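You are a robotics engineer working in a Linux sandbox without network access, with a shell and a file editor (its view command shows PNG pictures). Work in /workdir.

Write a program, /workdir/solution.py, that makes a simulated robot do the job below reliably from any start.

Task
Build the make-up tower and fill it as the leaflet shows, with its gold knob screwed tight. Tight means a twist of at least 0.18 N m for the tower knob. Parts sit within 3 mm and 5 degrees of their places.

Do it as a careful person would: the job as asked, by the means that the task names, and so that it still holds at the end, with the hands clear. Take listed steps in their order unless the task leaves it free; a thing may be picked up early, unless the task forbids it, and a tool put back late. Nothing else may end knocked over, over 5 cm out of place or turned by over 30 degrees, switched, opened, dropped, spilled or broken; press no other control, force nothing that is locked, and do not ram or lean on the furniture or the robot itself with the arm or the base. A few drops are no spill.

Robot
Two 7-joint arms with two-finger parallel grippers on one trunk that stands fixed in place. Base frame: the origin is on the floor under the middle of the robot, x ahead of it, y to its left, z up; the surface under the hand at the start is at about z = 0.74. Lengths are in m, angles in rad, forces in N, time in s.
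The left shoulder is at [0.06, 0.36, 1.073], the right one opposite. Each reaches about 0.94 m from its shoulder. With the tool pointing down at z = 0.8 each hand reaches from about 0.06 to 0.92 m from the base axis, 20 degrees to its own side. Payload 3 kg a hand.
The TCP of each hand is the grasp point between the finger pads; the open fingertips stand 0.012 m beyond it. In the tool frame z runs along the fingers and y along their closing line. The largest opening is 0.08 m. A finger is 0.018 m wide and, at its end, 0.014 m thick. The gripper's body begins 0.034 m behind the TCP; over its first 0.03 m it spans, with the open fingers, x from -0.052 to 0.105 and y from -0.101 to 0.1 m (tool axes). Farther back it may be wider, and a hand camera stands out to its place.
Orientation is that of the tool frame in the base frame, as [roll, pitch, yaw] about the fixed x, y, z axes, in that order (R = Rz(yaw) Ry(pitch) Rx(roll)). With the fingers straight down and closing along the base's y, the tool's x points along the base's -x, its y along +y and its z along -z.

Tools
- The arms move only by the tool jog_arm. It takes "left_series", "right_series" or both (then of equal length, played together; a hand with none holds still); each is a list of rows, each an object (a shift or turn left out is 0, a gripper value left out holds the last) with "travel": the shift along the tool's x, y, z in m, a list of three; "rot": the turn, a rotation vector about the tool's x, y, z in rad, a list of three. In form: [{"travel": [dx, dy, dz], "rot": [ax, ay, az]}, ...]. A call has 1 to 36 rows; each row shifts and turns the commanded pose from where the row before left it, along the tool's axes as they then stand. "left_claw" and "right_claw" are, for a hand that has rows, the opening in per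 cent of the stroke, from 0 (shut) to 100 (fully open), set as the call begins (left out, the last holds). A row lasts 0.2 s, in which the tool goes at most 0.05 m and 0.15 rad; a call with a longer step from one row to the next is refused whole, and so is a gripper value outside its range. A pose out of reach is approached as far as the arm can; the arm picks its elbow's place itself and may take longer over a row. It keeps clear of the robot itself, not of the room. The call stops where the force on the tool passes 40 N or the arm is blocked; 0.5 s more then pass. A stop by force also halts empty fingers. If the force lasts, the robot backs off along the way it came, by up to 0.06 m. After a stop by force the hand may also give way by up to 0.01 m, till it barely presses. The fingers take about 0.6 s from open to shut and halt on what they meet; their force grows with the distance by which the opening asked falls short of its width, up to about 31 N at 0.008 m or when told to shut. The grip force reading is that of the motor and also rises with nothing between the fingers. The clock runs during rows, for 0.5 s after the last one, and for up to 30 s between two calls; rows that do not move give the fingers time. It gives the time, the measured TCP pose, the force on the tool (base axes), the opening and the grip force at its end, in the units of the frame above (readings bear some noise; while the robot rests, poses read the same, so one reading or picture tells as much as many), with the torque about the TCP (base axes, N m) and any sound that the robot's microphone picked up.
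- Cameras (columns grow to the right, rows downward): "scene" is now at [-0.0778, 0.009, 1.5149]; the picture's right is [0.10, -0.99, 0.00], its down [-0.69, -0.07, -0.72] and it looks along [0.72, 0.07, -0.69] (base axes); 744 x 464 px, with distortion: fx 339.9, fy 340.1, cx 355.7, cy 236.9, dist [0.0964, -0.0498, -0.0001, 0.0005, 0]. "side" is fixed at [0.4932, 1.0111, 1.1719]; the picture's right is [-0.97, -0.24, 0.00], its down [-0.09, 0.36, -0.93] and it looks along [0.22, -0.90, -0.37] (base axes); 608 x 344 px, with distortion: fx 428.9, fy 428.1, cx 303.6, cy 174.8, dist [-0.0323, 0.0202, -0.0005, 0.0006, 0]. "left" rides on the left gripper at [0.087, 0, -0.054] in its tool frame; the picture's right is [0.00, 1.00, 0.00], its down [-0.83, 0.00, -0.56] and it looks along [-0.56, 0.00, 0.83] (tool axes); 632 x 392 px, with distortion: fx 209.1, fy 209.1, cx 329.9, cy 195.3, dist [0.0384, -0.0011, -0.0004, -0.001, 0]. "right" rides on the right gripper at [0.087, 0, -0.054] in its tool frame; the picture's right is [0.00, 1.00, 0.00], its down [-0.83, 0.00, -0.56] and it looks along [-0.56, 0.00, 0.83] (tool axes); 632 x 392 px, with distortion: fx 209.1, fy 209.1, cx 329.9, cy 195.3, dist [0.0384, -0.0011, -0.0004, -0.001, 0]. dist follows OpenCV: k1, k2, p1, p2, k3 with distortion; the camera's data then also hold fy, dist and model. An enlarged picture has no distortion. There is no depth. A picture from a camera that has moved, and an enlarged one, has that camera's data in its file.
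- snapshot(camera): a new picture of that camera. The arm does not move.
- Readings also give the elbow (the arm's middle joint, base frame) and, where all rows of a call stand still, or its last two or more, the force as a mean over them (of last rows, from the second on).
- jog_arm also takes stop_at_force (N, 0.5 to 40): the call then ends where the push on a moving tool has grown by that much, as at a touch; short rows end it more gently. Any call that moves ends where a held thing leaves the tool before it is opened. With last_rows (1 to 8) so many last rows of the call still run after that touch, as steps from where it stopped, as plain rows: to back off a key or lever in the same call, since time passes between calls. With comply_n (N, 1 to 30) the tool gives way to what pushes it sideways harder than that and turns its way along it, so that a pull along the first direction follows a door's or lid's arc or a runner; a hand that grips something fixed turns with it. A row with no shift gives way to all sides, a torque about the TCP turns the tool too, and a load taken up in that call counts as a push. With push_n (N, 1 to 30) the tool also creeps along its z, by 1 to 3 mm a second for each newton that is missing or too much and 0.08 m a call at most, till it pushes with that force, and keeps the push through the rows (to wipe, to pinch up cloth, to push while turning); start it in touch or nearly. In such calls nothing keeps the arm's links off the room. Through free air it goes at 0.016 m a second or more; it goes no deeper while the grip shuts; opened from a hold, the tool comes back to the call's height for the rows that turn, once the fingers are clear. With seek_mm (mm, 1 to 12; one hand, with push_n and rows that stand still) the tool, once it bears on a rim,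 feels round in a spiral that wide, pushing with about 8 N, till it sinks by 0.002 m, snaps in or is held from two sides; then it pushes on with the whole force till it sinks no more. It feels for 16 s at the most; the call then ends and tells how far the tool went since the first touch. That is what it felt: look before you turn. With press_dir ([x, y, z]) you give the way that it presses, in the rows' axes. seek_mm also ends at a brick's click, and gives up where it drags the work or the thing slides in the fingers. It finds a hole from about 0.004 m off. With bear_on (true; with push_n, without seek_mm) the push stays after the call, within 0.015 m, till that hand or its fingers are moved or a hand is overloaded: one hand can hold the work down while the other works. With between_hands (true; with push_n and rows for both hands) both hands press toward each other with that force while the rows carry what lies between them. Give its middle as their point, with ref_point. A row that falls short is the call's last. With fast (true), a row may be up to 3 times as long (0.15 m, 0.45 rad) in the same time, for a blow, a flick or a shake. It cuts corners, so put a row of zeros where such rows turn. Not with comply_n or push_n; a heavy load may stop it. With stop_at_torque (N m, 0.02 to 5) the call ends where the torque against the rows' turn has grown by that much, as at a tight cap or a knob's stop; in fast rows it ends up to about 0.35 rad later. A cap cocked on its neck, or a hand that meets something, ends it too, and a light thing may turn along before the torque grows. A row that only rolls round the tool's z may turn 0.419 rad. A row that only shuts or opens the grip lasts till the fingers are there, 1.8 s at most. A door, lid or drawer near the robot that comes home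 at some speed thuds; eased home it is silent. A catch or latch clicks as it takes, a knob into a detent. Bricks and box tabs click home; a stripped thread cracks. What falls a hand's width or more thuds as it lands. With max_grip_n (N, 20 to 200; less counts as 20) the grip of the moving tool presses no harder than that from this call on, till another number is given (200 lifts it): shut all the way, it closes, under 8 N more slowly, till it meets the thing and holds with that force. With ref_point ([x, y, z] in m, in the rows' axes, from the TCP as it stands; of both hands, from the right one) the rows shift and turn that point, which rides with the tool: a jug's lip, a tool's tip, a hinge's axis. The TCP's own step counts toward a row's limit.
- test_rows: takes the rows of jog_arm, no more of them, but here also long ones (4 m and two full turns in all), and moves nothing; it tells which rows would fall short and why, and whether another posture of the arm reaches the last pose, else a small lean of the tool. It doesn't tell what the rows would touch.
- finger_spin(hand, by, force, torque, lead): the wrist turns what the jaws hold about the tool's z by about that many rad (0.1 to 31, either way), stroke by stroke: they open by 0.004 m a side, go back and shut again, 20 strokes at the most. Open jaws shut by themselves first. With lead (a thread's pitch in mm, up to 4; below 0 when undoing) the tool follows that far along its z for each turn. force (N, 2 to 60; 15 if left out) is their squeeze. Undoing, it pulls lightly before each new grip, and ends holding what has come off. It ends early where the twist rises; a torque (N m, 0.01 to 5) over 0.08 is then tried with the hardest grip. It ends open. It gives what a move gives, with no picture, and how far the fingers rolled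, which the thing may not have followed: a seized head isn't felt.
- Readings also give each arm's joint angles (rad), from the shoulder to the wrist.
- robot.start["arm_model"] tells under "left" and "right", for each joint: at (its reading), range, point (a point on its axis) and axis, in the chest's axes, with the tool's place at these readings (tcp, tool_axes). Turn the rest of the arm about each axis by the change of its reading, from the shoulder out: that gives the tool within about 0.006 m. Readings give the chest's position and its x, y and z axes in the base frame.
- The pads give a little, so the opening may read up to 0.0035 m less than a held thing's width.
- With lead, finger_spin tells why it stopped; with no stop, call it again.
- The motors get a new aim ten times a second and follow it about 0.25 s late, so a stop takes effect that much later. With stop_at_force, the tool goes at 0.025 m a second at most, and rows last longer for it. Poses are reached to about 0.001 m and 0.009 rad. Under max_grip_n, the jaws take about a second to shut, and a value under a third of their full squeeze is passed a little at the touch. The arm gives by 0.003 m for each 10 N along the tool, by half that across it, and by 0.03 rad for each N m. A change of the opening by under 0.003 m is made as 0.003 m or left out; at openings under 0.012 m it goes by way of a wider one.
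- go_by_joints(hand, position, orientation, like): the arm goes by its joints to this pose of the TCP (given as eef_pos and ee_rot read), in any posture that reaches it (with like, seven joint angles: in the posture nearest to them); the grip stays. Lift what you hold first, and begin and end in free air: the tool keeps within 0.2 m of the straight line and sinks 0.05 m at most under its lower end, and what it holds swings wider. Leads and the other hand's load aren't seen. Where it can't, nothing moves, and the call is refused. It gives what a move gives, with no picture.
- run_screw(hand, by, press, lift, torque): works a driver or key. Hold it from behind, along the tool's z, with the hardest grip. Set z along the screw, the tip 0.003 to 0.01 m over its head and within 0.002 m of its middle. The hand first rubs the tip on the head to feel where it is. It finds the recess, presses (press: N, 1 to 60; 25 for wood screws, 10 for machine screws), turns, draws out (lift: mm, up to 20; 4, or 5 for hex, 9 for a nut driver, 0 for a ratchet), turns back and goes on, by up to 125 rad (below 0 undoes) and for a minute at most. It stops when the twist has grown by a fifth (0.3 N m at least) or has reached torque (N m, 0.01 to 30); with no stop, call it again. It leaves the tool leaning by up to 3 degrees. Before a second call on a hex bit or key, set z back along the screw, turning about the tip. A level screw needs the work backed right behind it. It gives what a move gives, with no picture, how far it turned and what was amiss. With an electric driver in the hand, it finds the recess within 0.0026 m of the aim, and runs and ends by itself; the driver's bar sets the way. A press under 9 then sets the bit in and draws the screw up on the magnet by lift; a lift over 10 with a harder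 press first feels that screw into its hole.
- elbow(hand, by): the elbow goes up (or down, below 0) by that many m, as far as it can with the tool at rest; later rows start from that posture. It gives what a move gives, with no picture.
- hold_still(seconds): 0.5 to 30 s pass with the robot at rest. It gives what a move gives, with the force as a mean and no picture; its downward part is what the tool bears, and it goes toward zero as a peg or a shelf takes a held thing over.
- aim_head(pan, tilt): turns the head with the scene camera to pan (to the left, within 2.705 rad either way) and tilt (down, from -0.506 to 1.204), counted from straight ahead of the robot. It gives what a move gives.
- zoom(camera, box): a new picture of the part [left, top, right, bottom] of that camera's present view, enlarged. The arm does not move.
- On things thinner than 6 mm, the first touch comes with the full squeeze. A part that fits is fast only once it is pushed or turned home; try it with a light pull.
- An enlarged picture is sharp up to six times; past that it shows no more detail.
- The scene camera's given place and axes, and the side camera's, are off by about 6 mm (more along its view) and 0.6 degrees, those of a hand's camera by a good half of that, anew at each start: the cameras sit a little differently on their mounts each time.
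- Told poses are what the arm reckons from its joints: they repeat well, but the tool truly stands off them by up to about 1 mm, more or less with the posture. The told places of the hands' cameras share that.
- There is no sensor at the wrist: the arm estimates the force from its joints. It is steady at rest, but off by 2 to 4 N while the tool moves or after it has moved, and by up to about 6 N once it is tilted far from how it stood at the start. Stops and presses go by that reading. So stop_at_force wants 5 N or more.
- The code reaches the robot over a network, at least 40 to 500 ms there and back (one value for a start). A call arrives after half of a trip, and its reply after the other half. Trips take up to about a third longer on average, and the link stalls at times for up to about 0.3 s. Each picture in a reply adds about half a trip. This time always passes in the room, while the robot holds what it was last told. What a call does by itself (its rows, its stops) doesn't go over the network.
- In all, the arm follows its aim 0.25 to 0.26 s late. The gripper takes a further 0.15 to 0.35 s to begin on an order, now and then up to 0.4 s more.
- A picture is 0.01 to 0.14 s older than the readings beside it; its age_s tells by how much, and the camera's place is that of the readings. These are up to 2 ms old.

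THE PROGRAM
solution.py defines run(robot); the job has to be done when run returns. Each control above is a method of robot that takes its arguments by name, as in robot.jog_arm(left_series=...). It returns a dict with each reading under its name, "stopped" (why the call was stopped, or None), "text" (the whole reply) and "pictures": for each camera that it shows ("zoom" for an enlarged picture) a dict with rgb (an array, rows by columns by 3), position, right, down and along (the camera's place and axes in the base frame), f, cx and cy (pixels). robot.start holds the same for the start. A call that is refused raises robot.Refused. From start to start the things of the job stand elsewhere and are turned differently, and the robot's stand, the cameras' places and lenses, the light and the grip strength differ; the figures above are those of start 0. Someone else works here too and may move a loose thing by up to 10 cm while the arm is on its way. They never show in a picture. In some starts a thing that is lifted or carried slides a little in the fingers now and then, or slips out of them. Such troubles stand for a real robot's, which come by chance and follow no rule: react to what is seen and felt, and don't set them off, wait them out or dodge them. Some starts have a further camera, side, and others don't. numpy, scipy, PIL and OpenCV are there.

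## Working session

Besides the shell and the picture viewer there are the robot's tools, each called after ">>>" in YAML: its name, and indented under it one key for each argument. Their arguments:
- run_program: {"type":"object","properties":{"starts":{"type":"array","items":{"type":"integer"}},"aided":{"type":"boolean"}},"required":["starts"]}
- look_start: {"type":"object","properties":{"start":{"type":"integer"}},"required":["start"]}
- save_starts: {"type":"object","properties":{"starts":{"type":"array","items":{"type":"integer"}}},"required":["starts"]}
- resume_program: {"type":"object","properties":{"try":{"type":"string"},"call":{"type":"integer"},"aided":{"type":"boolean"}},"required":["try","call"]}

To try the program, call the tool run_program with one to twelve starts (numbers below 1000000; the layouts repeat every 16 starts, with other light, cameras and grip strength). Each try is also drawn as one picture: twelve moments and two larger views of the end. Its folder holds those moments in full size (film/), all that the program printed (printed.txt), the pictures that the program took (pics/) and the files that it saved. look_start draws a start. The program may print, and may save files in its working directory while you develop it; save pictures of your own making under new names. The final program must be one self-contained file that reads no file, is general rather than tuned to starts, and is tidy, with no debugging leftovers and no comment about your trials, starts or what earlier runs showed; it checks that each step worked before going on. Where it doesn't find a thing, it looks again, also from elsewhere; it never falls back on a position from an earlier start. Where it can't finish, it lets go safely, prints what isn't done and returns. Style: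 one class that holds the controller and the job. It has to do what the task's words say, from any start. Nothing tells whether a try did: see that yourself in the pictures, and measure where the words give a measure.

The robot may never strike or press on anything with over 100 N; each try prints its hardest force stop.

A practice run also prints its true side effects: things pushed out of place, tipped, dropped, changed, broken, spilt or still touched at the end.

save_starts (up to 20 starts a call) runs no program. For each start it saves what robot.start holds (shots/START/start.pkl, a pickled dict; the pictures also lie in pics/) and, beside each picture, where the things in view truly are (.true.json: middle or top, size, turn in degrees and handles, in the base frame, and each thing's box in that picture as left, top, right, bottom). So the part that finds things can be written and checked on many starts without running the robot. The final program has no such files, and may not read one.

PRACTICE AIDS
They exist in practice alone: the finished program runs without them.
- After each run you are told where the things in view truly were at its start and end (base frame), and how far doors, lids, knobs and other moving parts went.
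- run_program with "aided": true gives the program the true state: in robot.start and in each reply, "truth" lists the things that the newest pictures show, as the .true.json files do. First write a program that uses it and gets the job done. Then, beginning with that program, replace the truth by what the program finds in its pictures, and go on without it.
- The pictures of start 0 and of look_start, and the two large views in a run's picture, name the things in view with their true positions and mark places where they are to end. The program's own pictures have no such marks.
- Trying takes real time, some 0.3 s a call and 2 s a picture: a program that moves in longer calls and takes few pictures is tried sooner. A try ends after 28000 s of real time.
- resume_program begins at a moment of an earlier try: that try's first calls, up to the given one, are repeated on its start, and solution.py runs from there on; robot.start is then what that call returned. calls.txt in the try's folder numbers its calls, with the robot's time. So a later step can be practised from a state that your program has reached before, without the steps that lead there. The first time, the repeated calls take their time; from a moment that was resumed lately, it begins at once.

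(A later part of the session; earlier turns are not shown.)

```bash
cd /workdir && cat src/c_room.py
```

```text
# ------------------------------------------------------------------ room for the hands

FINGERS_DOWN = np.diag([-1.0, 1.0, -1.0])
FOREIGN_HEIGHT = 300.0
ROW_SHIFT, CARRYING_SHIFT, ROW_TURN = 45.0, 12.0, 0.135
# The least room round a hand and the least reach that its arm has to spare.
USUAL_MARGINS, TIGHT_MARGINS = Record(room=2.5, reach=8.0), Record(room=0.8, reach=0.5)
LEAST_BEND = -0.15
UPPER_ARM, FOREARM, FOREARM_KINK = 326.6, 392.8, 0.21
# A wrist as seen from above: away from the shoulder, and toward the other arm.
WRIST_OUTLINE = lattice(np.arange(-115, 51, 15.0), np.arange(-50, 131, 15.0), [0])


def tool_axes(yaw, tilt=0.0):
    """Fingers down and closing along the level direction yaw + 90 degrees, then tilted about that."""
    return about_z(yaw) @ rotation_of([0, -tilt, 0]) @ FINGERS_DOWN


def wrist_of(hand, tool):
    """The wrist's middle, and the direction from there out to the tool's axis."""
    on_axis = tool[:3, 3] - 207 * tool[:3, 2]
    outward = on_axis - hand.shoulder
    outward = outward - (outward @ tool[:3, 2]) * tool[:3, 2]
    outward /= np.linalg.norm(outward)
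    return on_axis - 88 * outward, outward


def spare_reach(hand, tool):
    return 717 - np.linalg.norm(wrist_of(hand, tool)[0] - hand.shoulder)


def within_reach(hand, tool):
    """The pose, drawn in toward the shoulder as far as it takes to reach it."""
    inward = (hand.shoulder - tool[:3, 3]) * [1, 1, 0]
    for _ in range(3):
        tool = shifted(tool, inward / np.linalg.norm(inward) * max(0, USUAL_MARGINS.reach - spare_reach(hand, tool)))
    return tool


def wrist_roll(hand, tool):
    """The last joint's angle from the middle of its range, anticlockwise as seen from above."""
    outward = wrist_of(hand, tool)[1] @ tool[:3, :3]
    return wrap(np.arctan2(-outward[1], -outward[0]) + hand.side * QUARTER / 2)


def wrist_bend(hand, tool):
    """The sine of the angle by which the tool is bent down from the forearm while the elbow is up.
    Below 0 the arm has to swing its elbow aside or to turn its wrist over."""
    x, y, z = wrist_of(hand, tool)[0] - hand.shoulder
    span = np.linalg.norm([x, y, z])
    at_wrist = np.arccos(min(1, (span ** 2 + FOREARM ** 2 - UPPER_ARM ** 2) / (2 * FOREARM * span)))
    slope = np.arcsin(-z / span) + at_wrist + FOREARM_KINK
    return -tool[:3, 2] @ [*polar(np.sin(slope), np.arctan2(y, x)), np.cos(slope)]


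def wound_heading(hand, tool):
    """The tool's heading, counted on so that the wrist's stop never lies between two such headings."""
    x, y, _ = tool[:3, 3] - hand.shoulder
    near = np.arctan2(y, x) + wrist_roll(hand, tool) - hand.side * QUARTER / 2
    return near + wrap(heading(tool) - near)


def between(hand, start, goal, shares):
    """Poses on the straight way from one tool pose to another."""
    first, last = wound_heading(hand, start), wound_heading(hand, goal)
    upright = about_z(-first) @ start[:3, :3]
    tipping = vector_of(upright.T @ about_z(-last) @ goal[:3, :3])
    return [pose_of(start[:3, 3] + share * (goal[:3, 3] - start[:3, 3]),
                    about_z(first + share * (last - first)) @ upright @ rotation_of(share * tipping)) for share in shares]


def rows_needed(hand, start, goal, row_shift=ROW_SHIFT):
    first, last = wound_heading(hand, start), wound_heading(hand, goal)
    tipping = np.linalg.norm(vector_of(start[:3, :3].T @ about_z(first - last) @ goal[:3, :3]))
    return max(distance(start, goal) / row_shift, (abs(last - first) + tipping) / ROW_TURN)


def paced(hand, way, row_shift=ROW_SHIFT):
    """The poses, a row apart, in which the tool follows a way with a gentle start and stop."""
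    marks = np.cumsum([0] + [rows_needed(hand, *leg, row_shift) + 1e-9 for leg in zip(way, way[1:])])
    count = 1 if marks[-1] < 0.4 else int(np.ceil(marks[-1])) + 2
    speeds = np.minimum(1, np.minimum(1 + np.arange(count), count - np.arange(count)) / 2.5)
    places = np.interp(np.cumsum(speeds) / speeds.sum() * marks[-1], marks, np.arange(len(way)))
    legs = np.minimum(places.astype(int), len(way) - 2)
    return [between(hand, way[leg], way[leg + 1], [place - leg])[0] for place, leg in zip(places, legs)]


def box_points(xs, ys, zs, step):
    axes = [np.linspace(low, high, 1 + int(np.ceil(abs(high - low) / step))) for low, high in (xs, ys, zs)]
    points = lattice(*axes)
    return points[((points == points.min(0)) | (points == points.max(0))).any(1)]


def hand_points(gap, step=5.0, stroke=0.0):
    """Points on the outside of a hand with its camera, in the tool frame, and of what its fingers sweep in a stroke."""
    fingers = [box_points((-width, width), (side * (gap - stroke) / 2, side * (gap / 2 + depth)), zs, step)
               for side in (-1, 1)
               for width, depth, zs in ((9, 14, (-8, 12)), (10.5, 21, (-20, -8)), (10.5, 27, (-34, -20)))]
    body = [box_points(*box, 2 * step) for box in (
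        ((-22, 22), (-102, 102), (-48, -34)), ((-30, 30), (-106, 106), (-100, -48)), ((-53, -22), (-45, 45), (-70, -44)),
        ((45, 70), (-30, 30), (-70, -43)), ((70, 106), (-30, 30), (-90, -49)))]
    flange = box_points((-45, 45), (-45, 45), (-190, -110), 5 * step)
    return np.vstack([*fingers, *body, flange])


def arm_points(hand, tool, points):
    """A hand's points in the base frame, with the underside of its wrist. The link on
    the wrist's inner side may roll downward, the more so the straighter the wrist is."""
    wrist = wrist_of(hand, tool)[0]
    x, y, _ = wrist - hand.shoulder
    along, inward, _ = WRIST_OUTLINE.T
    dip = np.maximum(0, inward) * np.clip(0.4 - wrist_bend(hand, tool), 0, 0.25)
    underside = np.c_[along, -hand.side * inward, np.maximum(0, np.abs(along) - 28) / 2 - dip - 64]
    return np.vstack([apply(tool, points), apply(pose_of(wrist, about_z(np.arctan2(y, x))), underside)])


def uprights(things):
    """The things as upright walls: rows of the two ends on the table, the half thickness and the top."""
    rows = []
    for thing in things:
        for solid in thing.model.solids:
            top = apply(thing.pose, corners(solid))[:, 2].max()
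            if solid.round and solid.hole > 50:
                ring = polar((solid.radius + solid.hole) / 2, np.linspace(0, TURN, 21))
                rim = apply(thing.pose, np.c_[ring, np.full(len(ring), solid.z1)])
                rows += [[*first[:2], *second[:2], 3.5, max(first[2], second[2])] for first, second in zip(rim, rim[1:])]
            elif solid.round:
                ends = apply(thing.pose, np.array([[*solid.at, solid.z0], [*solid.at, solid.z1]]))
                rows.append([*ends[0, :2], *ends[1, :2], solid.radius, top])
            else:
                middle = apply(thing.pose, solid.axes @ (solid.low + solid.high) / 2)[:2]
                halves = (thing.pose[:3, :3] @ solid.axes * (solid.high - solid.low) / 2).T[:, :2]
                longest, across, _ = sorted(halves, key=np.linalg.norm, reverse=True)
                strips = cell_centres(-1, 1, 10 / max(np.linalg.norm(across), 5))
                for centre in middle + strips[:, None] * across:
                    rows.append([*(centre - longest), *(centre + longest), np.linalg.norm(across) / len(strips), top])
    return np.array(rows).reshape(-1, 6)


def foreign_uprights(cells):
    """The outline of whatever else stands on the table, as tall posts."""
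    outlines = cv2.findContours(cells.astype(np.uint8), cv2.RETR_EXTERNAL, cv2.CHAIN_APPROX_NONE)[0]
    spots = [MAP_CELLS.reshape(*MAP_SHAPE, 3)[row, column, :2] for outline in outlines for column, row in outline[::3, 0]]
    return np.array([[*spot, *spot, 10, TABLE_Z + FOREIGN_HEIGHT] for spot in spots]).reshape(-1, 6)


def beyond_table_ends(table):
    """The cells to the left and right of the table, where a wall or furniture may stand."""
    near = cv2.dilate(table.astype(np.uint8), np.ones((21, 21), np.uint8)).astype(bool)
    return ~near & (np.abs(MAP_CELLS[:, 1]) > 600).reshape(MAP_SHAPE)


def sideways_gaps(points, walls):
    """The level distance from each point to each wall."""
    span = walls[:, 2:4] - walls[:, :2]
    x, y = points[:, :1] - walls[:, 0], points[:, 1:2] - walls[:, 1]
    along = np.clip((x * span[:, 0] + y * span[:, 1]) / ((span ** 2).sum(1) + 1e-9), 0, 1)
    return np.sqrt((x - along * span[:, 0]) ** 2 + (y - along * span[:, 1]) ** 2) - walls[:, 4]


def walls_near(points, walls, margin):
    middle = (points.min(0) + points.max(0))[None] / 2
    return walls[sideways_gaps(middle, walls)[0] < np.linalg.norm((points - middle)[:, :2], axis=1).max() + margin]


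def clearance(points, walls, most=15.0):
    """How far the points are from the walls, here and all the way straight up."""
    walls = walls_near(points, walls[walls[:, 5] > points[:, 2].min() - most], most)
    if not len(walls):
        return most
    points = points[points[:, 2] < walls[:, 5].max() + most]
    beside, above = sideways_gaps(points, walls), points[:, 2:] - walls[:, 5]
    gaps = np.maximum(beside, above)
    diagonal = (gaps < most) & (beside > 0) & (above > 0)
    gaps[diagonal] = np.hypot(beside[diagonal], above[diagonal])
    return gaps.min(initial=most)


def lift_needed(points, walls, floor, margin=14.0):
    """How far the points must rise to pass over the walls and to stay above the floor."""
    walls = walls_near(points, walls, margin)
    rise = (walls[:, 5] + margin - points[:, 2:])[sideways_gaps(points, walls) < margin]
    return rise.max(initial=floor - points[:, 2].min())


def awkwardness(hand, tool, points, walls, margins=USUAL_MARGINS):
    """What a pose costs a hand in room, reach, roll and bend; infinite where it cannot be taken."""
    spare = min(spare_reach(hand, tool), spare_reach(hand, shifted(tool, UP * max(30, 900 - tool[2, 3]))))
    if spare < margins.reach:
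        return np.inf
    roll, bend = abs(wrist_roll(hand, tool)), wrist_bend(hand, tool)
    if roll > 2.6 or bend < LEAST_BEND:
        return np.inf
    points = arm_points(hand, tool, points)
    if points[:, 2].min() < TABLE_Z - 1 or clearance(points[::17], walls) < margins.room:
        return np.inf
    behind_fingers = (points - tool[:3, 3]) @ tool[:3, 2] < -30
    room = min(clearance(points, walls), points[behind_fingers, 2].min() - TABLE_Z)
    if room < margins.room:
        return np.inf
    return (15 - room) / 4 + max(0, 40 - spare) / 15 + 0.15 * roll ** 2 + 10 * max(0, 0.2 - bend)


def arch_over(heights):
    """The lowest curve without dips that passes over evenly spaced heights."""
    arch = np.array(heights, float)
    for first in range(len(arch)):
        for last in range(first + 2, len(arch)):
            chord = np.linspace(heights[first], heights[last], last - first + 1)
            arch[first:last + 1] = np.maximum(arch[first:last + 1], chord)
    return arch


def way_over(hand, goal, points, walls, floor):
    """Tool poses from above the hand's aim to above the goal that keep in reach and the points over the walls."""
    way = between(hand, hand.aim, goal, np.linspace(0, 1, 2 + int(2 * rows_needed(hand, hand.aim, goal))))
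    for _ in range(4):
        heights = [pose[2, 3] + max(0, lift_needed(arm_points(hand, pose, points), walls, floor)) for pose in way]
        way = [shifted(pose, UP * (height - pose[2, 3])) for pose, height in zip(way, arch_over(heights))]
        if all(spare_reach(hand, pose) > USUAL_MARGINS.reach / 2 for pose in way[1:]):
            break
        way[1:] = [within_reach(hand, pose) for pose in way[1:]]
    return way


# ------------------------------------------------------------------ the leaflet

def step_of(kind, parent, places, depth, hover=None, beyond=4.0, proud=2.0):
    """Parts of this kind go to the places on the parent and slide home by depth. They are lined up at the
    height hover and pushed toward a point beyond their place, and may then stand proud of it by so much."""
    return Record(kind=kind, parent=parent, places=places, depth=depth, hover=hover or depth + 3, beyond=beyond, proud=proud)


STEPS = [
    step_of('pot', 'base', [pose_of((*at, 12)) for at in RINGS], 7),
    step_of('divider', 'base', [pose_of((*polar(65.9, turn), 12), about_z(turn)) for turn in AXES], 10.3, hover=21),
    step_of('column', 'base', [pose_of((0, 0, 12))], 22),
    step_of('large tier', 'base', [pose_of((0, 0, 82))], 18),
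    step_of('bottle', 'large tier', [pose_of((*at, 5.3)) for at in RINGS], 10.5, beyond=1.5),
    step_of('small tier', 'large tier', [pose_of((0, 0, 62))], 42),
    step_of('knob', 'large tier', [pose_of((0, 0, 92))], 11, beyond=1, proud=13),
    step_of('lipstick', 'small tier', [pose_of((*at, 5)) for at in CUPS], 11, beyond=1.5),
]
COUNTS = {'base': 1, 'large tier': 1, 'small tier': 1, 'rack': 1, 'divider': 4, 'column': 1, 'pot': 4,
          'lipstick': 4, 'bottle': 4, 'knob': 1}


def hold_of(height, width, flat=None, at=(0, 0), squeeze=200):
    """Where a part is gripped: how high on it, the width and place of what the fingers close on,
    the axis across its faces if that is flat, and the hardest squeeze that it bears, in N."""
    opening = max(width + 9, 16) if width else 0
    return Record(height=height, width=width, flat=flat, at=at, squeeze=squeeze, opening=opening,
                  points=hand_points(opening, stroke=(opening - width) * (width > 44)))


# Holds of standing parts; the height is that of the fingertips.
HOLDS = {'base': hold_of(21.8, 16, 'y'), 'pot': hold_of(20, 43, squeeze=20), 'divider': hold_of(24, 4, 'y'),
         'column': hold_of(49, 32), 'large tier': hold_of(65, 16, 'y'), 'bottle': hold_of(38.5, 16, squeeze=28),
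         'small tier': hold_of(16.8, 30), 'knob': hold_of(3, 29), 'lipstick': hold_of(47.5, 20, squeeze=28)}
# Holds by which a part that stands too far away, or too close to another, is fetched to a better place.
FETCHING_HOLDS = {'small tier': [hold_of(6.5, 26, at=CUPS[0])], 'large tier': [hold_of(7.5, 33.4, at=RINGS[0])],
                  'divider': [hold_of(14, 70, 'x'), hold_of(24, 4, 'y', (22, 0))]}
# Holds of fallen parts; the height is that at which the pads touch.
FALLEN_HOLDS = {
    'base': [hold_of(29, 16, axis) for axis in 'xy'],
    'pot': [hold_of(height, 43, squeeze=20) for height in (10, 20, 32)] + [hold_of(20, 40, 'z', squeeze=20)],
    'divider': [*[hold_of(height, 70, 'x') for height in (8, 14, 20, 26, 32)],
                *[hold_of(height, 4, 'y', (x, 0)) for height in (8, 39) for x in (0, -22, 22)],
                *[hold_of(22.7, 45.4, 'z', (x, 0)) for x in (0, -18, 18)]],
    'column': [hold_of(height, 32) for height in (15, 35, 58)],
    'large tier': [hold_of(77, 16, axis) for axis in 'xy'],
    'bottle': [*[hold_of(height, width, squeeze=28) for height, width in ((10, 27), (22, 27), (32, 27), (48, 16))],
               hold_of(27, 54, 'z', squeeze=28)],
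    'small tier': [hold_of(25, 30)],
    'knob': [hold_of(height, 29) for height in (5, 10, 15)] + [hold_of(11, 22, 'z')],
    'lipstick': [hold_of(height, 20, squeeze=28) for height in (12, 34, 54)] + [hold_of(34, 68, 'z', squeeze=28)],
}
# The holds by which a part is dragged in from afar: fingers that shut on whatever lies between them, or shut ones set on it.
PINCH, RAKE = hold_of(0, 71, squeeze=20), hold_of(0, 0, squeeze=20)
RAKE_HOVER = 4.0
LYING_COST, DRAGGING_COST = 25, 60
TILTS = [0, 0.2, -0.2, 0.4, -0.4, 0.6, -0.6, 0.8, -0.8, 1.0, -1.0]

# How far a fit may shift and turn a part, in mm and rad.
STANDING = (6, 6, 0.3, 0.001, 0.001, 0.15)
STANDING_HIGH = (6, 6, 0.5, 0.002, 0.002, 0.1)
STANDING_STILL = (1, 1, 0.2, 0.001, 0.001, 0.01)
TWISTED = (3, 3, 0.5, 0.003, 0.003, 0.05)
SEATED = (1, 1, 0.5, 0.01, 0.01, 0.05)
IN_SLOT = (1.5, 1, 0.5, 0.01, 0.005, 0.02)
HELD = (0.1, 0.1, 2, 0.003, 0.03, 0.02)


def make_thing(kind, pose):
    return Record(kind=kind, model=MODELS[kind], pose=pose, parent=None)


def on_table(pose):
    """A pose stood upright on the table."""
    return pose_of((*pose[:2, 3], TABLE_Z), about_z(heading(pose)))


def settled(pose):
    """A pose, stood upright on the table if it nearly does so."""
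    return on_table(pose) if lean(pose) < 0.1 and pose[2, 3] < TABLE_Z + 4 else pose


def stances_of(shape):
    """The upright poses at the table's origin in which a part is looked for."""
    lopsided = shape.period > QUARTER or shape is MODELS['small tier']
    return [pose_of(UP * TABLE_Z, about_z(turn)) for turn in (cell_centres(0, shape.period, 0.3) if lopsided else [0])]


def has_fallen(thing):
    return lean(thing.pose) > (0.3 if thing.kind == 'divider' else 0.1)


def centre_of(thing):
    return apply(thing.pose, thing.model.centre)


def stands_in(thing, slot):
    return thing.kind == 'divider' and not has_fallen(thing) and distance(thing.pose, slot) < 8


def shows_turn(thing):
    """Whether a turn about the vertical changes how a thing looks."""
    return thing.model.period > 0 or np.sin(lean(thing.pose)) > 0.3


def shows_edge_only(thing, hold):
    """Whether the camera of a hand that takes this hold sees a thing edge on."""
    return thing.kind == 'divider' and hold.flat == 'y'


def sits_at(thing, place):
    """Whether a part is where it belongs, and upright and turned as it should be."""
    turn = wrap(heading(thing.pose) - heading(place), thing.model.period) if thing.model.period else 0
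    return distance(thing.pose, place) < 3 and lean(thing.pose) < 0.07 and abs(turn) < 0.085


def grips_of(shape, hold, tilt):
    """The different tool poses, in the part's frame, in which the fingers can close on a hold with this tilt."""
    height = hold.height + 12 * np.cos(tilt) + 9 * abs(np.sin(tilt))
    span = 0.1 if hold.flat or not shape.period else TURN if any(hold.at) else shape.period
    grips = [pose_of((*hold.at, height), tool_axes(yaw + QUARTER * (hold.flat == 'x'), tilt))
             for yaw in np.arange(0, span - 0.01, TURN / 24)]
    walls, points = uprights([Record(model=shape, pose=np.eye(4))]), hand_points(hold.opening)
    return [grip for grip in grips if clearance(apply(grip, points), walls) > 0.3]


def centred(hold, grip):
    """A part's pose in the tool frame once the fingers have closed on it and lined it up."""
    at, closing = np.array([*hold.at, hold.height]), grip[1, :3]
    lined_up = np.round(closing) if hold.flat else closing * [1, 1, 0]
    rotation = grip[:3, :3] @ rotation_of(np.cross(lined_up, closing))
    return pose_of(apply(grip, at) * [1, 0, 1] - rotation @ at, rotation)


def turns_of(shape):
    """The turns about its own axis after which a part fits its place again."""
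    return [pose_of(rotation=about_z(turn)) for turn in np.arange(0, TURN - 0.01, shape.period or TURN / 24)]


def standing_options(thing, goals, fetching):
    """The ways to take a standing part to one of the goals. Each has a cost, a hold, a grip, and the
    part's alike poses to choose from where it is taken and where it is put."""
    turns = turns_of(thing.model)
    takes, puts = [thing.pose @ turn for turn in turns], [goal @ turn for goal in goals for turn in turns]
    holds = [(HOLDS[thing.kind], 0)] + [(hold, 6) for hold in FETCHING_HOLDS.get(thing.kind, []) if fetching]
    return [Record(cost=cost + 8 * abs(tilt), hold=hold, grip=grip, takes=takes, puts=puts)
            for (hold, cost), tilt in product(holds, TILTS if fetching or thing.kind != 'knob' else [0])
            for grip in grips_of(thing.model, hold, tilt)]


def closing_lines(thing, hold):
    """The nearly level directions along which the fingers can close on a hold of a fallen part."""
    axis = thing.pose[:3, 'xyz'.index(hold.flat or 'z')]
    if hold.flat:
        lines = [axis, -axis]
    else:
        across = np.cross(axis, UP + [1e-6, 0, 0])
        lines = [rotation_of(turn * axis) @ across / np.linalg.norm(across) for turn in np.arange(0, TURN, TURN / 12)]
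    return [closing for closing in lines if abs(closing[2]) < (0.6 if hold.flat else 0.3)]


def opening_needed(shape, grip):
    """How far the fingers must open to pass a part in this grip; infinite where the hand would meet it."""
    x, y, z = apply(inverse(grip), np.vstack([shape.hull, shape.skin[:, :3]])).T
    return 2 * np.abs(y[(np.abs(x) < 10) & (z < 13)]).max(initial=0) if z.min() > -31 else np.inf


def fallen_grips(thing, hold):
    """Tool poses in the frame of a fallen part, each with a cost. The part may lie off the pads'
    middle, toward their lowest corner, so that the fingers keep above what it lies on."""
    at = np.array([*hold.at, hold.height])
    for closing, tilt in product(closing_lines(thing, hold), np.arange(-1.1, 1.11, 0.1)):
        yaw, roll = np.arctan2(-closing[0], closing[1]), np.arcsin(closing[2])
        axes = about_z(yaw) @ rotation_of([roll, 0, 0]) @ tool_axes(0, tilt)
        corner = np.array([9 * np.clip(3 * tilt, -1, 1), 0, 12])
        for share in (0, 0.3, 0.55, 0.87) if hold.flat else (0, 0.3, 0.55):
            grip = inverse(thing.pose) @ pose_of(apply(thing.pose, at) - axes @ (share * corner), axes)
            if opening_needed(thing.model, grip) < hold.width + 2:
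                yield 2 * share + 4 * tilt ** 2 + 15 * roll ** 2 + np.linalg.norm(at - thing.model.centre) / 60, grip


def settings_down(thing, hold, grip, spots):
    """The ways to set a part down on one of the spots with this grip, as a cost and the part's poses: upright; or
    leaning, if it is squat enough to settle; or else lying or just as it hangs, its top not away from the robot."""
    leans = [(0, 0)] + [(side * 0.3, 3) for side in (-1, 1) if thing.kind in ('pot', 'knob')]
    if thing.model.radius < 40 and hold.flat != 'y':
        leans += [(side * (QUARTER + off), LYING_COST + 5 * abs(off)) for side in (-1, 1) for off in (0, -0.3, 0.3)]
    upright, face_up = (np.arctan2(-grip[axis, 0], -grip[axis, 2]) for axis in (2, 1))
    tilts = [(wrap(upright + angle), cost) for angle, cost in leans]
    if hold.flat == 'z':
        tilts = [(wrap(face_up, np.pi) if thing.kind == 'divider' else 0, LYING_COST + 3)]
    for tilt, cost in [*tilts, (0, LYING_COST + 20)]:
        rotation = tool_axes(0, tilt) @ grip[:3, :3].T
        stance = pose_of((*-(rotation @ thing.model.centre)[:2], -(thing.model.hull @ rotation[2]).min()), rotation)
        if abs(tilt) < 1.15 and apply(stance @ grip, hold.points)[:, 2].min() > 0:
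            stances = [pose_of(rotation=about_z(turn)) @ stance for turn in np.arange(0, TURN, TURN / 16)]
            yield cost + 4 * tilt ** 2, [spot @ stance for spot in spots for stance in stances
                                         if cost < LYING_COST or stance[0, 2] < 0.2]


def pinches(thing):
    """The grips, each with a cost, that pinch a lying part, however askew or near its end."""
    shape = thing.model
    heights, yaws, tilts = np.linspace(5, shape.height - 5, 7), np.arange(0, TURN, TURN / 24), np.arange(-0.9, 0.91, 0.15)
    for height, yaw, tilt in product(heights, yaws, tilts):
        axes = tool_axes(yaw, tilt)
        x, y, z = apply(thing.pose, UP * height) - 4 * axes[:, 2]
        grip = inverse(thing.pose) @ pose_of((x, y, max(z, TABLE_Z + 2 + 12 * np.cos(tilt) + 9 * abs(np.sin(tilt)))), axes)
        opening = opening_needed(shape, grip)
        if 0 < opening < PINCH.width - 4:
            yield opening / 10 + abs(height - shape.centre[2]) / 20, grip


def rakes(thing, bearing):
    """The grips, each with a cost, in which the fingertips' edge hovers over a part's plate from an outstretched arm."""
    points, upward = apply(thing.pose, thing.model.skin[:, :3]), thing.model.skin[:, 3:6] @ thing.pose[2, :3]
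    plate, walls = points[(upward > 0.99) & (points[:, 2] < TABLE_Z + 8)], uprights([thing])
    for point, aside, tilt in product(plate, (0, -8, 8, -12, 12), (0.7, 0.85)):
        axes = tool_axes(bearing + np.pi, -tilt)
        tool = pose_of(point + RAKE_HOVER * UP - axes @ [-9, aside, 12], axes)
        if clearance(apply(tool, RAKE.points), walls) > 2:
            yield np.linalg.norm(point - centre_of(thing)) / 10 + abs(aside) / 10, inverse(thing.pose) @ tool


def dragging_options(thing, shoulder, walls):
    """The ways to drag a part along the table that is far from the nearer shoulder."""
    x, y, _ = centre_of(thing) - shoulder
    if np.hypot(x, y) < (730 if has_fallen(thing) else 850) or apply(thing.pose, thing.model.hull)[:, 2].min() > TABLE_Z + 4:
        return []
    bearing = np.arctan2(y, x)
    puts = [shifted(thing.pose, [*-polar(40, bearing + turn), 0]) for turn in (0, -0.5, 0.5, -1, 1)]
    puts = [put for put in puts if clearance(apply(put, thing.model.skin[:, :3]), walls) > -1]
    return [Record(cost=DRAGGING_COST + cost, hold=hold, grip=grip, takes=[thing.pose], puts=puts)
            for hold, grips in ((PINCH, pinches(thing) if has_fallen(thing) else []), (RAKE, rakes(thing, bearing)))
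            for cost, grip in grips]


def fallen_options(thing, spots):
    """The ways to take a fallen part and set it down on one of the spots."""
    return [Record(cost=cost + extra, hold=hold, grip=grip, takes=[thing.pose], puts=puts)
            for hold in FALLEN_HOLDS[thing.kind] for cost, grip in fallen_grips(thing, hold)
            for extra, puts in settings_down(thing, hold, grip, spots)]
```

```bash
cd /workdir && cp -r src bak/src_047pre && cat dev/t52.py && echo ------- && cat dev/t58.py && echo ------ && diff bak/src_044/d_job.py src/d_job.py | head -250; nproc; ls /tmp/t52*
```

```text
# offline: can the planner recover from the simulated falls?
exec(open('/workdir/dev/fall.py').read().rsplit("if __name__",1)[0])
import signal
DEV.say=lambda *a:None
F=pickle.load(open('/workdir/dev/'+os.environ.get('FALLS','falls2')+'.pkl','rb')); H=Run(NAMES[0]).H
def load(key):
    e=F[key]; b=fake(H); b.loose=[make_thing(*t) for t in e['loose']]; b.tower=[make_thing(*t[:2]) for t in e['tower']]
    for t,s in zip(b.tower,e['tower']): t.parent=None if s[2] is None else b.tower[s[2]]
    b.foreign,b.free_cells,b.margins,b.suspect=e['foreign'],e['free'],USUAL_MARGINS,None
    return b,b.loose[e['i']]
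def on_map(b,t):
    x,y,z=centre_of(t); xs=MAP_CELLS[b.free_cells.ravel()]; return z>TABLE_Z+30 or x>np.percentile(xs[:,0],.3) and x<1100 and abs(y)<700
def sim(key):
    b,t=load(key); out=[]; t0=time.time(); fallen=[x for x in b.loose if has_fallen(x) or x is t]
    rel=inverse(b.tower[0].pose)@t.pose; head=f'{len(fallen)} {centre_of(t).round()} r{np.hypot(*apply(rel,t.model.centre)[:2]):.0f} {lean(t.pose):.2f} '
    if not all(on_map(b,x) for x in fallen): return key,'OFF',head
    def tag(p,s):
        out.append(p.thing.kind[:3]+('*' if p.thing in fallen else '')+s+('!' if b.margins is TIGHT_MARGINS else '')+('DRAG' if p.hold in (PINCH,RAKE) else ''))
        if os.environ.get('V'): print(out[-1],p.hand.name,p.hold.flat,p.hold.height,p.hold.width,round(p.cost,1),'take',p.take[:3,3].round(),p.take[:3,2].round(2),'put',p.put[:3,3].round(),p.put[:3,2].round(2),'toolz',(p.take@p.grip)[:3,2].round(2),flush=True)
        if len(b.tried_takes)>=MOST_TAKES_IN_A_ROW: raise Setback('loop')
        b.tried_takes.append((p.hand,p.take@p.grip))
    def carry(p):
        tag(p,'>'); p.thing.pose=settled(p.put)
        if p.thing in b.tower: b.tower.remove(p.thing); b.loose.append(p.thing); out.append('OUT'); fallen.append(p.thing)
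        elif has_fallen(p.thing):
            near=[x for x in b.things(p.thing) if distance(x.pose,p.put)<250] if p.hold in (PINCH,RAKE) else []
            p.thing.pose=settled(drop(near,p.thing.kind,shifted(p.put,UP*.5),np.random.default_rng(0),0))
            if not on_map(b,p.thing): raise Setback('pushed off')
    def pick(p): tag(p,''); b.cur=p.thing
    def put(hand,goal,step): b.cur.pose=goal; b.join(b.cur,b.part(step.parent))
    b.carry_to_table=carry; b.pick=pick; b.put_in_tower=put; b.examine_anew=lambda t:None
    res='ok'
    def alarm(*a): raise Setback('SLOW')
    signal.signal(signal.SIGALRM,alarm); signal.alarm(int(os.environ.get('LIM',200)))
    try:
        while any(x not in b.tower for x in fallen) and (step:=next(filter(b.open_places,STEPS),None)): b.add(step)
    except Setback as ex: res='FAIL'; out.append(str(ex)[:36])
    signal.alarm(0)
    return key,res,head+' '.join(x for x in out if len(x)>3)+f' {time.time()-t0:.0f}s'
if __name__=='__main__':
    from multiprocessing import Pool
    keys=[k for k in F if len(sys.argv)<2 or k[0] in sys.argv or f'{k[0]}:{k[1]}' in sys.argv or str(k[1]) in sys.argv]
    with Pool(2) as p:
        for l in p.imap_unordered(sim,keys): print(*l,flush=True)
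-------
exec(open('/workdir/dev/t52.py').read().rsplit("if __name__",1)[0])
ims=[]
for key in [k for a in sys.argv[1:] for k in F if str(k[1])==a or f'{k[0]}:{k[1]}'==a]:
    b,t=load(key); im=np.zeros((620,1400,3),np.uint8); p=lambda x,y:(int(700-y),int(1120-x))
    for c in MAP_CELLS[b.free_cells.ravel()]: cv2.circle(im,p(*c[:2]),3,(50,90,50),-1)
    for w in b.foreign: cv2.circle(im,p(*w[:2]),10,(255,60,60),-1)
    for x in b.things():
        for w in uprights([x]): cv2.line(im,p(*w[:2]),p(*w[2:4]),(255,255,0) if x is t else (int(min(255,(w[5]-700)*1.5)),)*3,max(1,int(w[4]*2)))
    for s in b.free_spots(t): cv2.circle(im,p(*s[:2,3]),5,(0,200,255),-1)
    cv2.putText(im,str(key),(20,40),0,1.3,(255,255,255),2); ims.append(cv2.resize(im,None,fx=.45,fy=.45,interpolation=cv2.INTER_AREA))
if len(ims)%2: ims.append(0*ims[0])
Image.fromarray(np.vstack([np.hstack(ims[i:i+2]) for i in range(0,len(ims),2)])).save('/tmp/m.png')
------
478c478
<             options += dragging_options(thing, self.hand_near(centre_of(thing)).shoulder)
---
>             options += dragging_options(thing, self.hand_near(centre_of(thing)).shoulder, walls)
491c491
<                     + righting_trouble(hand, thing.model, pose, points, walls) for pose in option.puts]
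---
>                     + self.righting_trouble(hand, thing, pose, points, walls) for pose in option.puts]
503a504,512
>     def righting_trouble(self, hand, thing, pose, points, walls):
>         """What it will cost a hand to get at a part from its top, if that is put down lying; more where that was tried."""
>         if lean(pose) < 1:
>             return 0
>         spot, yaw = apply(pose, thing.model.centre) + 15 * UP, np.arctan2(-pose[1, 2], -pose[0, 2])
>         tries = sum(np.linalg.norm(tried[:3, 3] - spot) < 50 for _, tried in self.tried_takes)
>         steep, flat = (awkwardness(hand, pose_of(spot, tool_axes(yaw, tilt)), points, walls) for tilt in (0.5, 0.8))
>         return min(flat, steep + 6, 12) + 6 * tries
> 
510,511c519,521
<         """Poses on the table, the nearest first, where a thing can stand well apart from all else."""
<         margin = 120 if has_fallen(thing) and thing.model.radius < 40 else 70
---
>         """Poses on the table, a few near ones for each hand, where a thing can stand well apart
>         from all else. Standing up one that has fallen takes more room and more reach to spare."""
>         margin, farthest, weight = (120, 670, 10) if has_fallen(thing) and thing.model.radius < 40 else (70, 740, 5)
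515,518c525,527
<         farness = self.distances_from_shoulders(spots).min(0)
<         shortfall = np.maximum(0, margin - gaps) + np.maximum(0, farness - 740)
<         costs = np.linalg.norm(spots - thing.pose[:3, 3], axis=1) + 5 * shortfall
<         return [pose_of(spots[i]) for i in best_apart(spots, -costs, 40, 4)]
---
>         shortfalls = np.maximum(0, margin - gaps) + np.maximum(0, self.distances_from_shoulders(spots) - farthest)
>         costs = np.linalg.norm(spots - thing.pose[:3, 3], axis=1) + weight * shortfalls
>         return [pose_of(spots[i]) for hand_costs in costs for i in best_apart(spots, -hand_costs, margin / 1.5, 3)]
706,707c715,716
<     def measure_tower(self):
<         """Fits the base and the tiers anew, from several sides. Gives the views."""
---
>     def measure_tower(self, turns=np.linspace(-0.14, 0.14, 9)):
>         """Fits the base and the tiers anew, from several sides and from each of these turns. Gives the views."""
712c721
<                 self.refit(part, views, TWISTED, (2, 2, 1.2, 0.7, 0.5), np.linspace(-0.14, 0.14, 9))
---
>                 self.refit(part, views, TWISTED, (2, 2, 1.2, 0.7, 0.5), turns)
782,784c791,793
<     def clear_lanes(self, thing, goals, keep_clear, fetching=False):
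<         """Puts aside a part that keeps the hands from taking a thing to one of the goals; once even tight
<         margins do not do, that may be one out of the tower. Tells whether it could."""
---
>     def clear_lanes(self, thing, places, keep_clear):
>         """Puts aside a part that keeps the hands from taking a thing to one of the places, or else to a free spot.
>         Once even tight margins do not do, that may be one out of the tower. Tells whether it could."""
788,789c797,799
<         movable.sort(key=lambda other: min(distance(other.pose, pose) for pose in [thing.pose, *goals]))
<         plans = (self.plan(thing, goals, fetching, movable[:count]) for count in (1, 2, 3, 4, 6, 9))
---
>         movable.sort(key=lambda other: min(distance(other.pose, pose) for pose in [thing.pose, *places]))
>         goals = places or self.free_spots(thing)
>         plans = (self.plan(thing, goals, not places, movable[:count]) for count in (1, 2, 3, 4, 6, 9))
794c804,805
<         points = np.vstack([arm_points(plan.hand, tool, plan.hold.points) for tool in tools])
---
>         points = np.vstack([apply(plan.put, thing.model.skin[:, :3]),
>                             *[arm_points(plan.hand, tool, plan.hold.points) for tool in tools]])
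802,810c813,821
<     def clear_way(self, thing, goals):
<         """Puts aside something that keeps a thing from the goals, or that thing itself. Tells whether it could."""
<         keep_clear = [[*pose[:2, 3], *pose[:2, 3], 130, TABLE_Z] for pose in (thing.pose, *goals)]
<         return (self.clear_lanes(thing, goals, keep_clear) or self.put_aside(thing, keep_clear)
<                 or self.clear_lanes(thing, self.free_spots(thing), keep_clear, fetching=True))
< 
<     def prepare(self, things, goals, fetching=False):
<         """A plan that takes one of the things to one of the goals. First moves what makes that
<         impossible; where nothing can be moved, the hands make do with tight margins."""
---
>     def clear_way(self, thing, places):
>         """Puts aside something that keeps a thing from the places, or that thing itself. Tells whether it could."""
>         keep_clear = [[*pose[:2, 3], *pose[:2, 3], 130, TABLE_Z] for pose in (thing.pose, *places)]
>         return (places and self.clear_lanes(thing, places, keep_clear) or self.put_aside(thing, keep_clear)
>                 or self.clear_lanes(thing, (), keep_clear))
> 
>     def prepare(self, things, places=(), fetching=False):
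>         """A plan that takes one of the things to one of the places, or else to a free spot. First moves what
>         makes that impossible; where nothing can be moved, the hands make do with tight margins."""
812c823,824
<             plan = min((self.plan(thing, goals, fetching) for thing in things), key=lambda plan: plan.cost)
---
>             plan = min((self.plan(thing, places or self.free_spots(thing), fetching) for thing in things),
>                        key=lambda plan: plan.cost)
815c827
<             if not any(self.clear_way(thing, goals) for thing in things):
---
>             if not any(self.clear_way(thing, places) for thing in things):
851c863
<         fallen = [thing for thing in self.loose if has_fallen(thing) and (thing in things or self.lies_on_tower(thing))]
---
>         in_the_way = [thing for thing in self.loose if has_fallen(thing) and self.lies_on_tower(thing)]
854,856c866,868
<         elif not standing:
<             self.carry_to_table(self.prepare(things[:1], self.free_spots(things[0])))
<         elif not any(self.put_aside(thing) for thing in fallen):
---
>         elif in_the_way or not standing:
>             self.carry_to_table(self.prepare(in_the_way or things))
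>         elif not any(self.put_aside(thing) for thing in things if has_fallen(thing)):
863c875
<         views = self.measure_tower()
---
>         views = self.measure_tower(turns=[0])
2
/tmp/t52_a.txt
/tmp/t52_b.txt
/tmp/t52_c.txt
```

```bash
cd /workdir && export OMP_NUM_THREADS=1 OPENBLAS_NUM_THREADS=1 && (V=1 timeout 280 python dev/t52.py 102.5 | cut -c1-220) ; python dev/t58.py 102.5 92.15 98.10 97.15; awk '{print $3}' /tmp/t52_c.txt | sort | uniq -c; grep -E "102\.|92\.15|98\.10|97\.15" /tmp/t52_b.txt | cut -c1-170
```

```text
div*> left x 14 70 35.6 take [611. 197. 742.] [ 0.04 -1.    0.  ] put [746. 168. 755.] [-0.37  0.88 -0.3 ] toolz [ 0.01 -0.2  -0.98]
div*> left x 26 70 34.9 take [746. 166. 742.] [-0.38  0.92  0.  ] put [746. 167. 742.] [-0.38  0.92  0.  ] toolz [ 0. -0. -1.]
div*> left x 26 70 37.9 take [746. 167. 742.] [-0.38  0.92  0.  ] put [687. 223. 755.] [-0.68  0.68 -0.3 ] toolz [-0.11  0.27 -0.96]
div*> left x 20 70 37.3 take [689. 221. 742.] [-0.71  0.71  0.  ] put [688. 222. 742.] [-0.71  0.71  0.  ] toolz [ 0. -0. -1.]
div*> left x 26 70 40.1 take [688. 222. 742.] [-0.71  0.71  0.  ] put [728. 374. 742.] [-0.92  0.38 -0.  ] toolz [-0.28  0.28 -0.92]
div*> left x 20 70 39.0 take [728. 374. 742.] [-0.92  0.38  0.  ] put [728. 374. 742.] [-0.92  0.38  0.  ] toolz [ 0. -0. -1.]
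div*> left x 20 70 40.1 take [728. 374. 742.] [-0.92  0.38  0.  ] put [691. 627. 742.] [-0.38  0.92 -0.  ] toolz [-0.36  0.15 -0.92]
div*> left x 20 70 40.2 take [691. 627. 742.] [-0.38  0.92  0.  ] put [691. 627. 742.] [-0.38  0.92 -0.  ] toolz [-0.15  0.36 -0.92]
div*> left x 32 70 47.9 take [691. 627. 742.] [-0.38  0.92  0.  ] put [698. 663. 742.] [-0.71 -0.71 -0.  ] toolz [-0.15  0.36 -0.92]
div*> left x 32 70 49.9 take [698. 663. 742.] [-0.71 -0.71  0.  ] put [687. 223. 755.] [-0.68  0.68 -0.3 ] toolz [-0.21 -0.21 -0.96]
div*> right z 22.7 45.4 42.6 take [689. 221. 742.] [-0.71  0.71  0.  ] put [ 738. -432.  742.] [-0.71 -0.71 -0.  ] toolz [ 0.34  0.34 -0.88]
div*> right x 32 70 12.6 take [ 738. -432.  742.] [-0.71 -0.71  0.  ] put [ 722. -448.  740.] [-0.  0.  1.] toolz [ 0.34  0.34 -0.88]
div* right y 24 4 2.8 take [ 722. -448.  740.] [0. 0. 1.] put [658.  98. 752.] [0. 0. 1.] toolz [ 0.  0. -1.]
('divider', '102.5') ok 1 [612. 176. 742.] r150 1.57 div*> div*> div*> div*> div*> div*> div*> div*> div*> div*> div*> div*> div* 121s
      1 '100.14')
      1 '100.19')
      1 '100.20')
      1 '101.14')
      1 '101.19')
      1 '101.20')
      1 '102.14')
      1 '102.19')
      1 '102.20')
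      1 '103.14')
      1 '103.19')
      1 '103.20')
      1 '104.14')
      1 '104.19')
      1 '104.20')
      1 '105.14')
      1 '105.19')
      1 '105.20')
      1 '74.14')
      1 '74.19')
      1 '74.20')
      1 '91.14')
      1 '91.19')
      1 '91.20')
      1 '92.14')
      1 '92.19')
      1 '92.20')
      1 '93.14')
      1 '93.19')
      1 '93.20')
      1 '94.14')
      1 '94.19')
      1 '94.20')
      1 '95.14')
      1 '95.19')
      1 '95.20')
      1 '96.14')
      1 '96.19')
      1 '96.20')
      1 '97.14')
      1 '97.19')
      1 '97.20')
      1 '98.14')
      1 '98.19')
      1 '98.20')
      1 '99.14')
      1 '99.19')
      1 '99.20')
      3 FAIL
      1 OFF
    380 ok
('pot', '102.0') ok 1 [675. 205. 766.] r174 0.00 pot* 0s
('pot', '102.1') ok 1 [837. 511. 761.] r511 1.55 pot*> pot*> pot* 4s
('pot', '102.2') ok 1 [598. 204. 766.] r181 0.00 pot* 0s
('pot', '102.3') ok 1 [704. 291. 766.] r263 0.00 pot* 0s
('divider', '102.4') ok 1 [601. 407. 742.] r379 1.57 div*> div*> div* 4s
('divider', '102.6') ok 1 [635. 211. 742.] r180 1.57 div*> div*> div* 4s
('divider', '102.7') ok 1 [637. 474. 769.] r442 0.34 div*> div* 1s
('divider', '102.5') ok 1 [612. 176. 742.] r150 1.57 div*> div*> div* 6s
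('divider', '102.9') ok 1 [679. 464. 759.] r432 1.26 div*> div* 1s
('divider', '102.8') ok 1 [652. 459. 759.] r427 1.57 div*> div*> div* 3s
('divider', '102.10') ok 1 [641. 284. 742.] r252 1.57 div*> div*> div* 3s
('divider', '102.11') ok 1 [702. 414. 742.] r384 1.57 div*> div*> div* 2s
('column', '102.13') ok 1 [ 754. -134.  756.] r193 1.57 col*> col*> col* 2s
('column', '102.12') ok 1 [ 752. -135.  756.] r192 1.57 col*> col*> col* 2s
('large tier', '102.14') ok 1 [817. 271. 750.] r287 0.00 lar* 0s
('bottle', '102.15') ok 1 [ 762. -171.  765.] r229 0.00 bot* 0s
('bottle', '102.17') ok 1 [ 597. -119.  765.] r164 0.00 bot* 0s
('bottle', '102.18') ok 1 [ 717. -110.  765.] r154 0.00 bot* 0s
('bottle', '102.16') ok 1 [ 683. -254.  753.] r288 1.57 bot*> bot* 1s
('small tier', '102.19') ok 1 [ 891. -143.  746.] r292 0.00 sma* 0s
('small tier', '102.20') ok 1 [ 881. -138.  746.] r281 0.00 sma* 0s
('knob', '102.21') ok 1 [ 686. -308.  752.] r342 0.00 kno* 0s
('knob', '102.22') ok 1 [ 672. -150.  752.] r183 0.00 kno* 0s
('lipstick', '102.24') ok 1 [671. 214. 750.] r182 1.57 lip*> lip* 1s
('lipstick', '102.23') ok 1 [ 572. -194.  750.] r242 1.57 lip*> lip* 1s
('lipstick', '102.26') ok 1 [ 904. -292.  750.] r407 1.57 lip*> lip*> lip* 2s
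('lipstick', '102.25') ok 1 [ 823. -185.  750.] r274 1.57 lip*> lip*> lip* 3s
('divider', '98.10') ok 1 [595.  -3. 780.] r85 2.19 div*> div*> div*> div*> div*> div*> div*> div*> div*> div*> div*> div*> div*> div*> div* 38s
('bottle', '97.15') ok 1 [ 713. -228.  753.] r215 1.57 bot*> bot*> bot*> bot*> bot*> bot*> bot*> bot*> bot*> bot*> bot*> bot*> bot*> bot* 127s
('bottle', '92.15') ok 1 [ 671. -186.  753.] r193 1.57 bot*> bot*> bot* 3s
```

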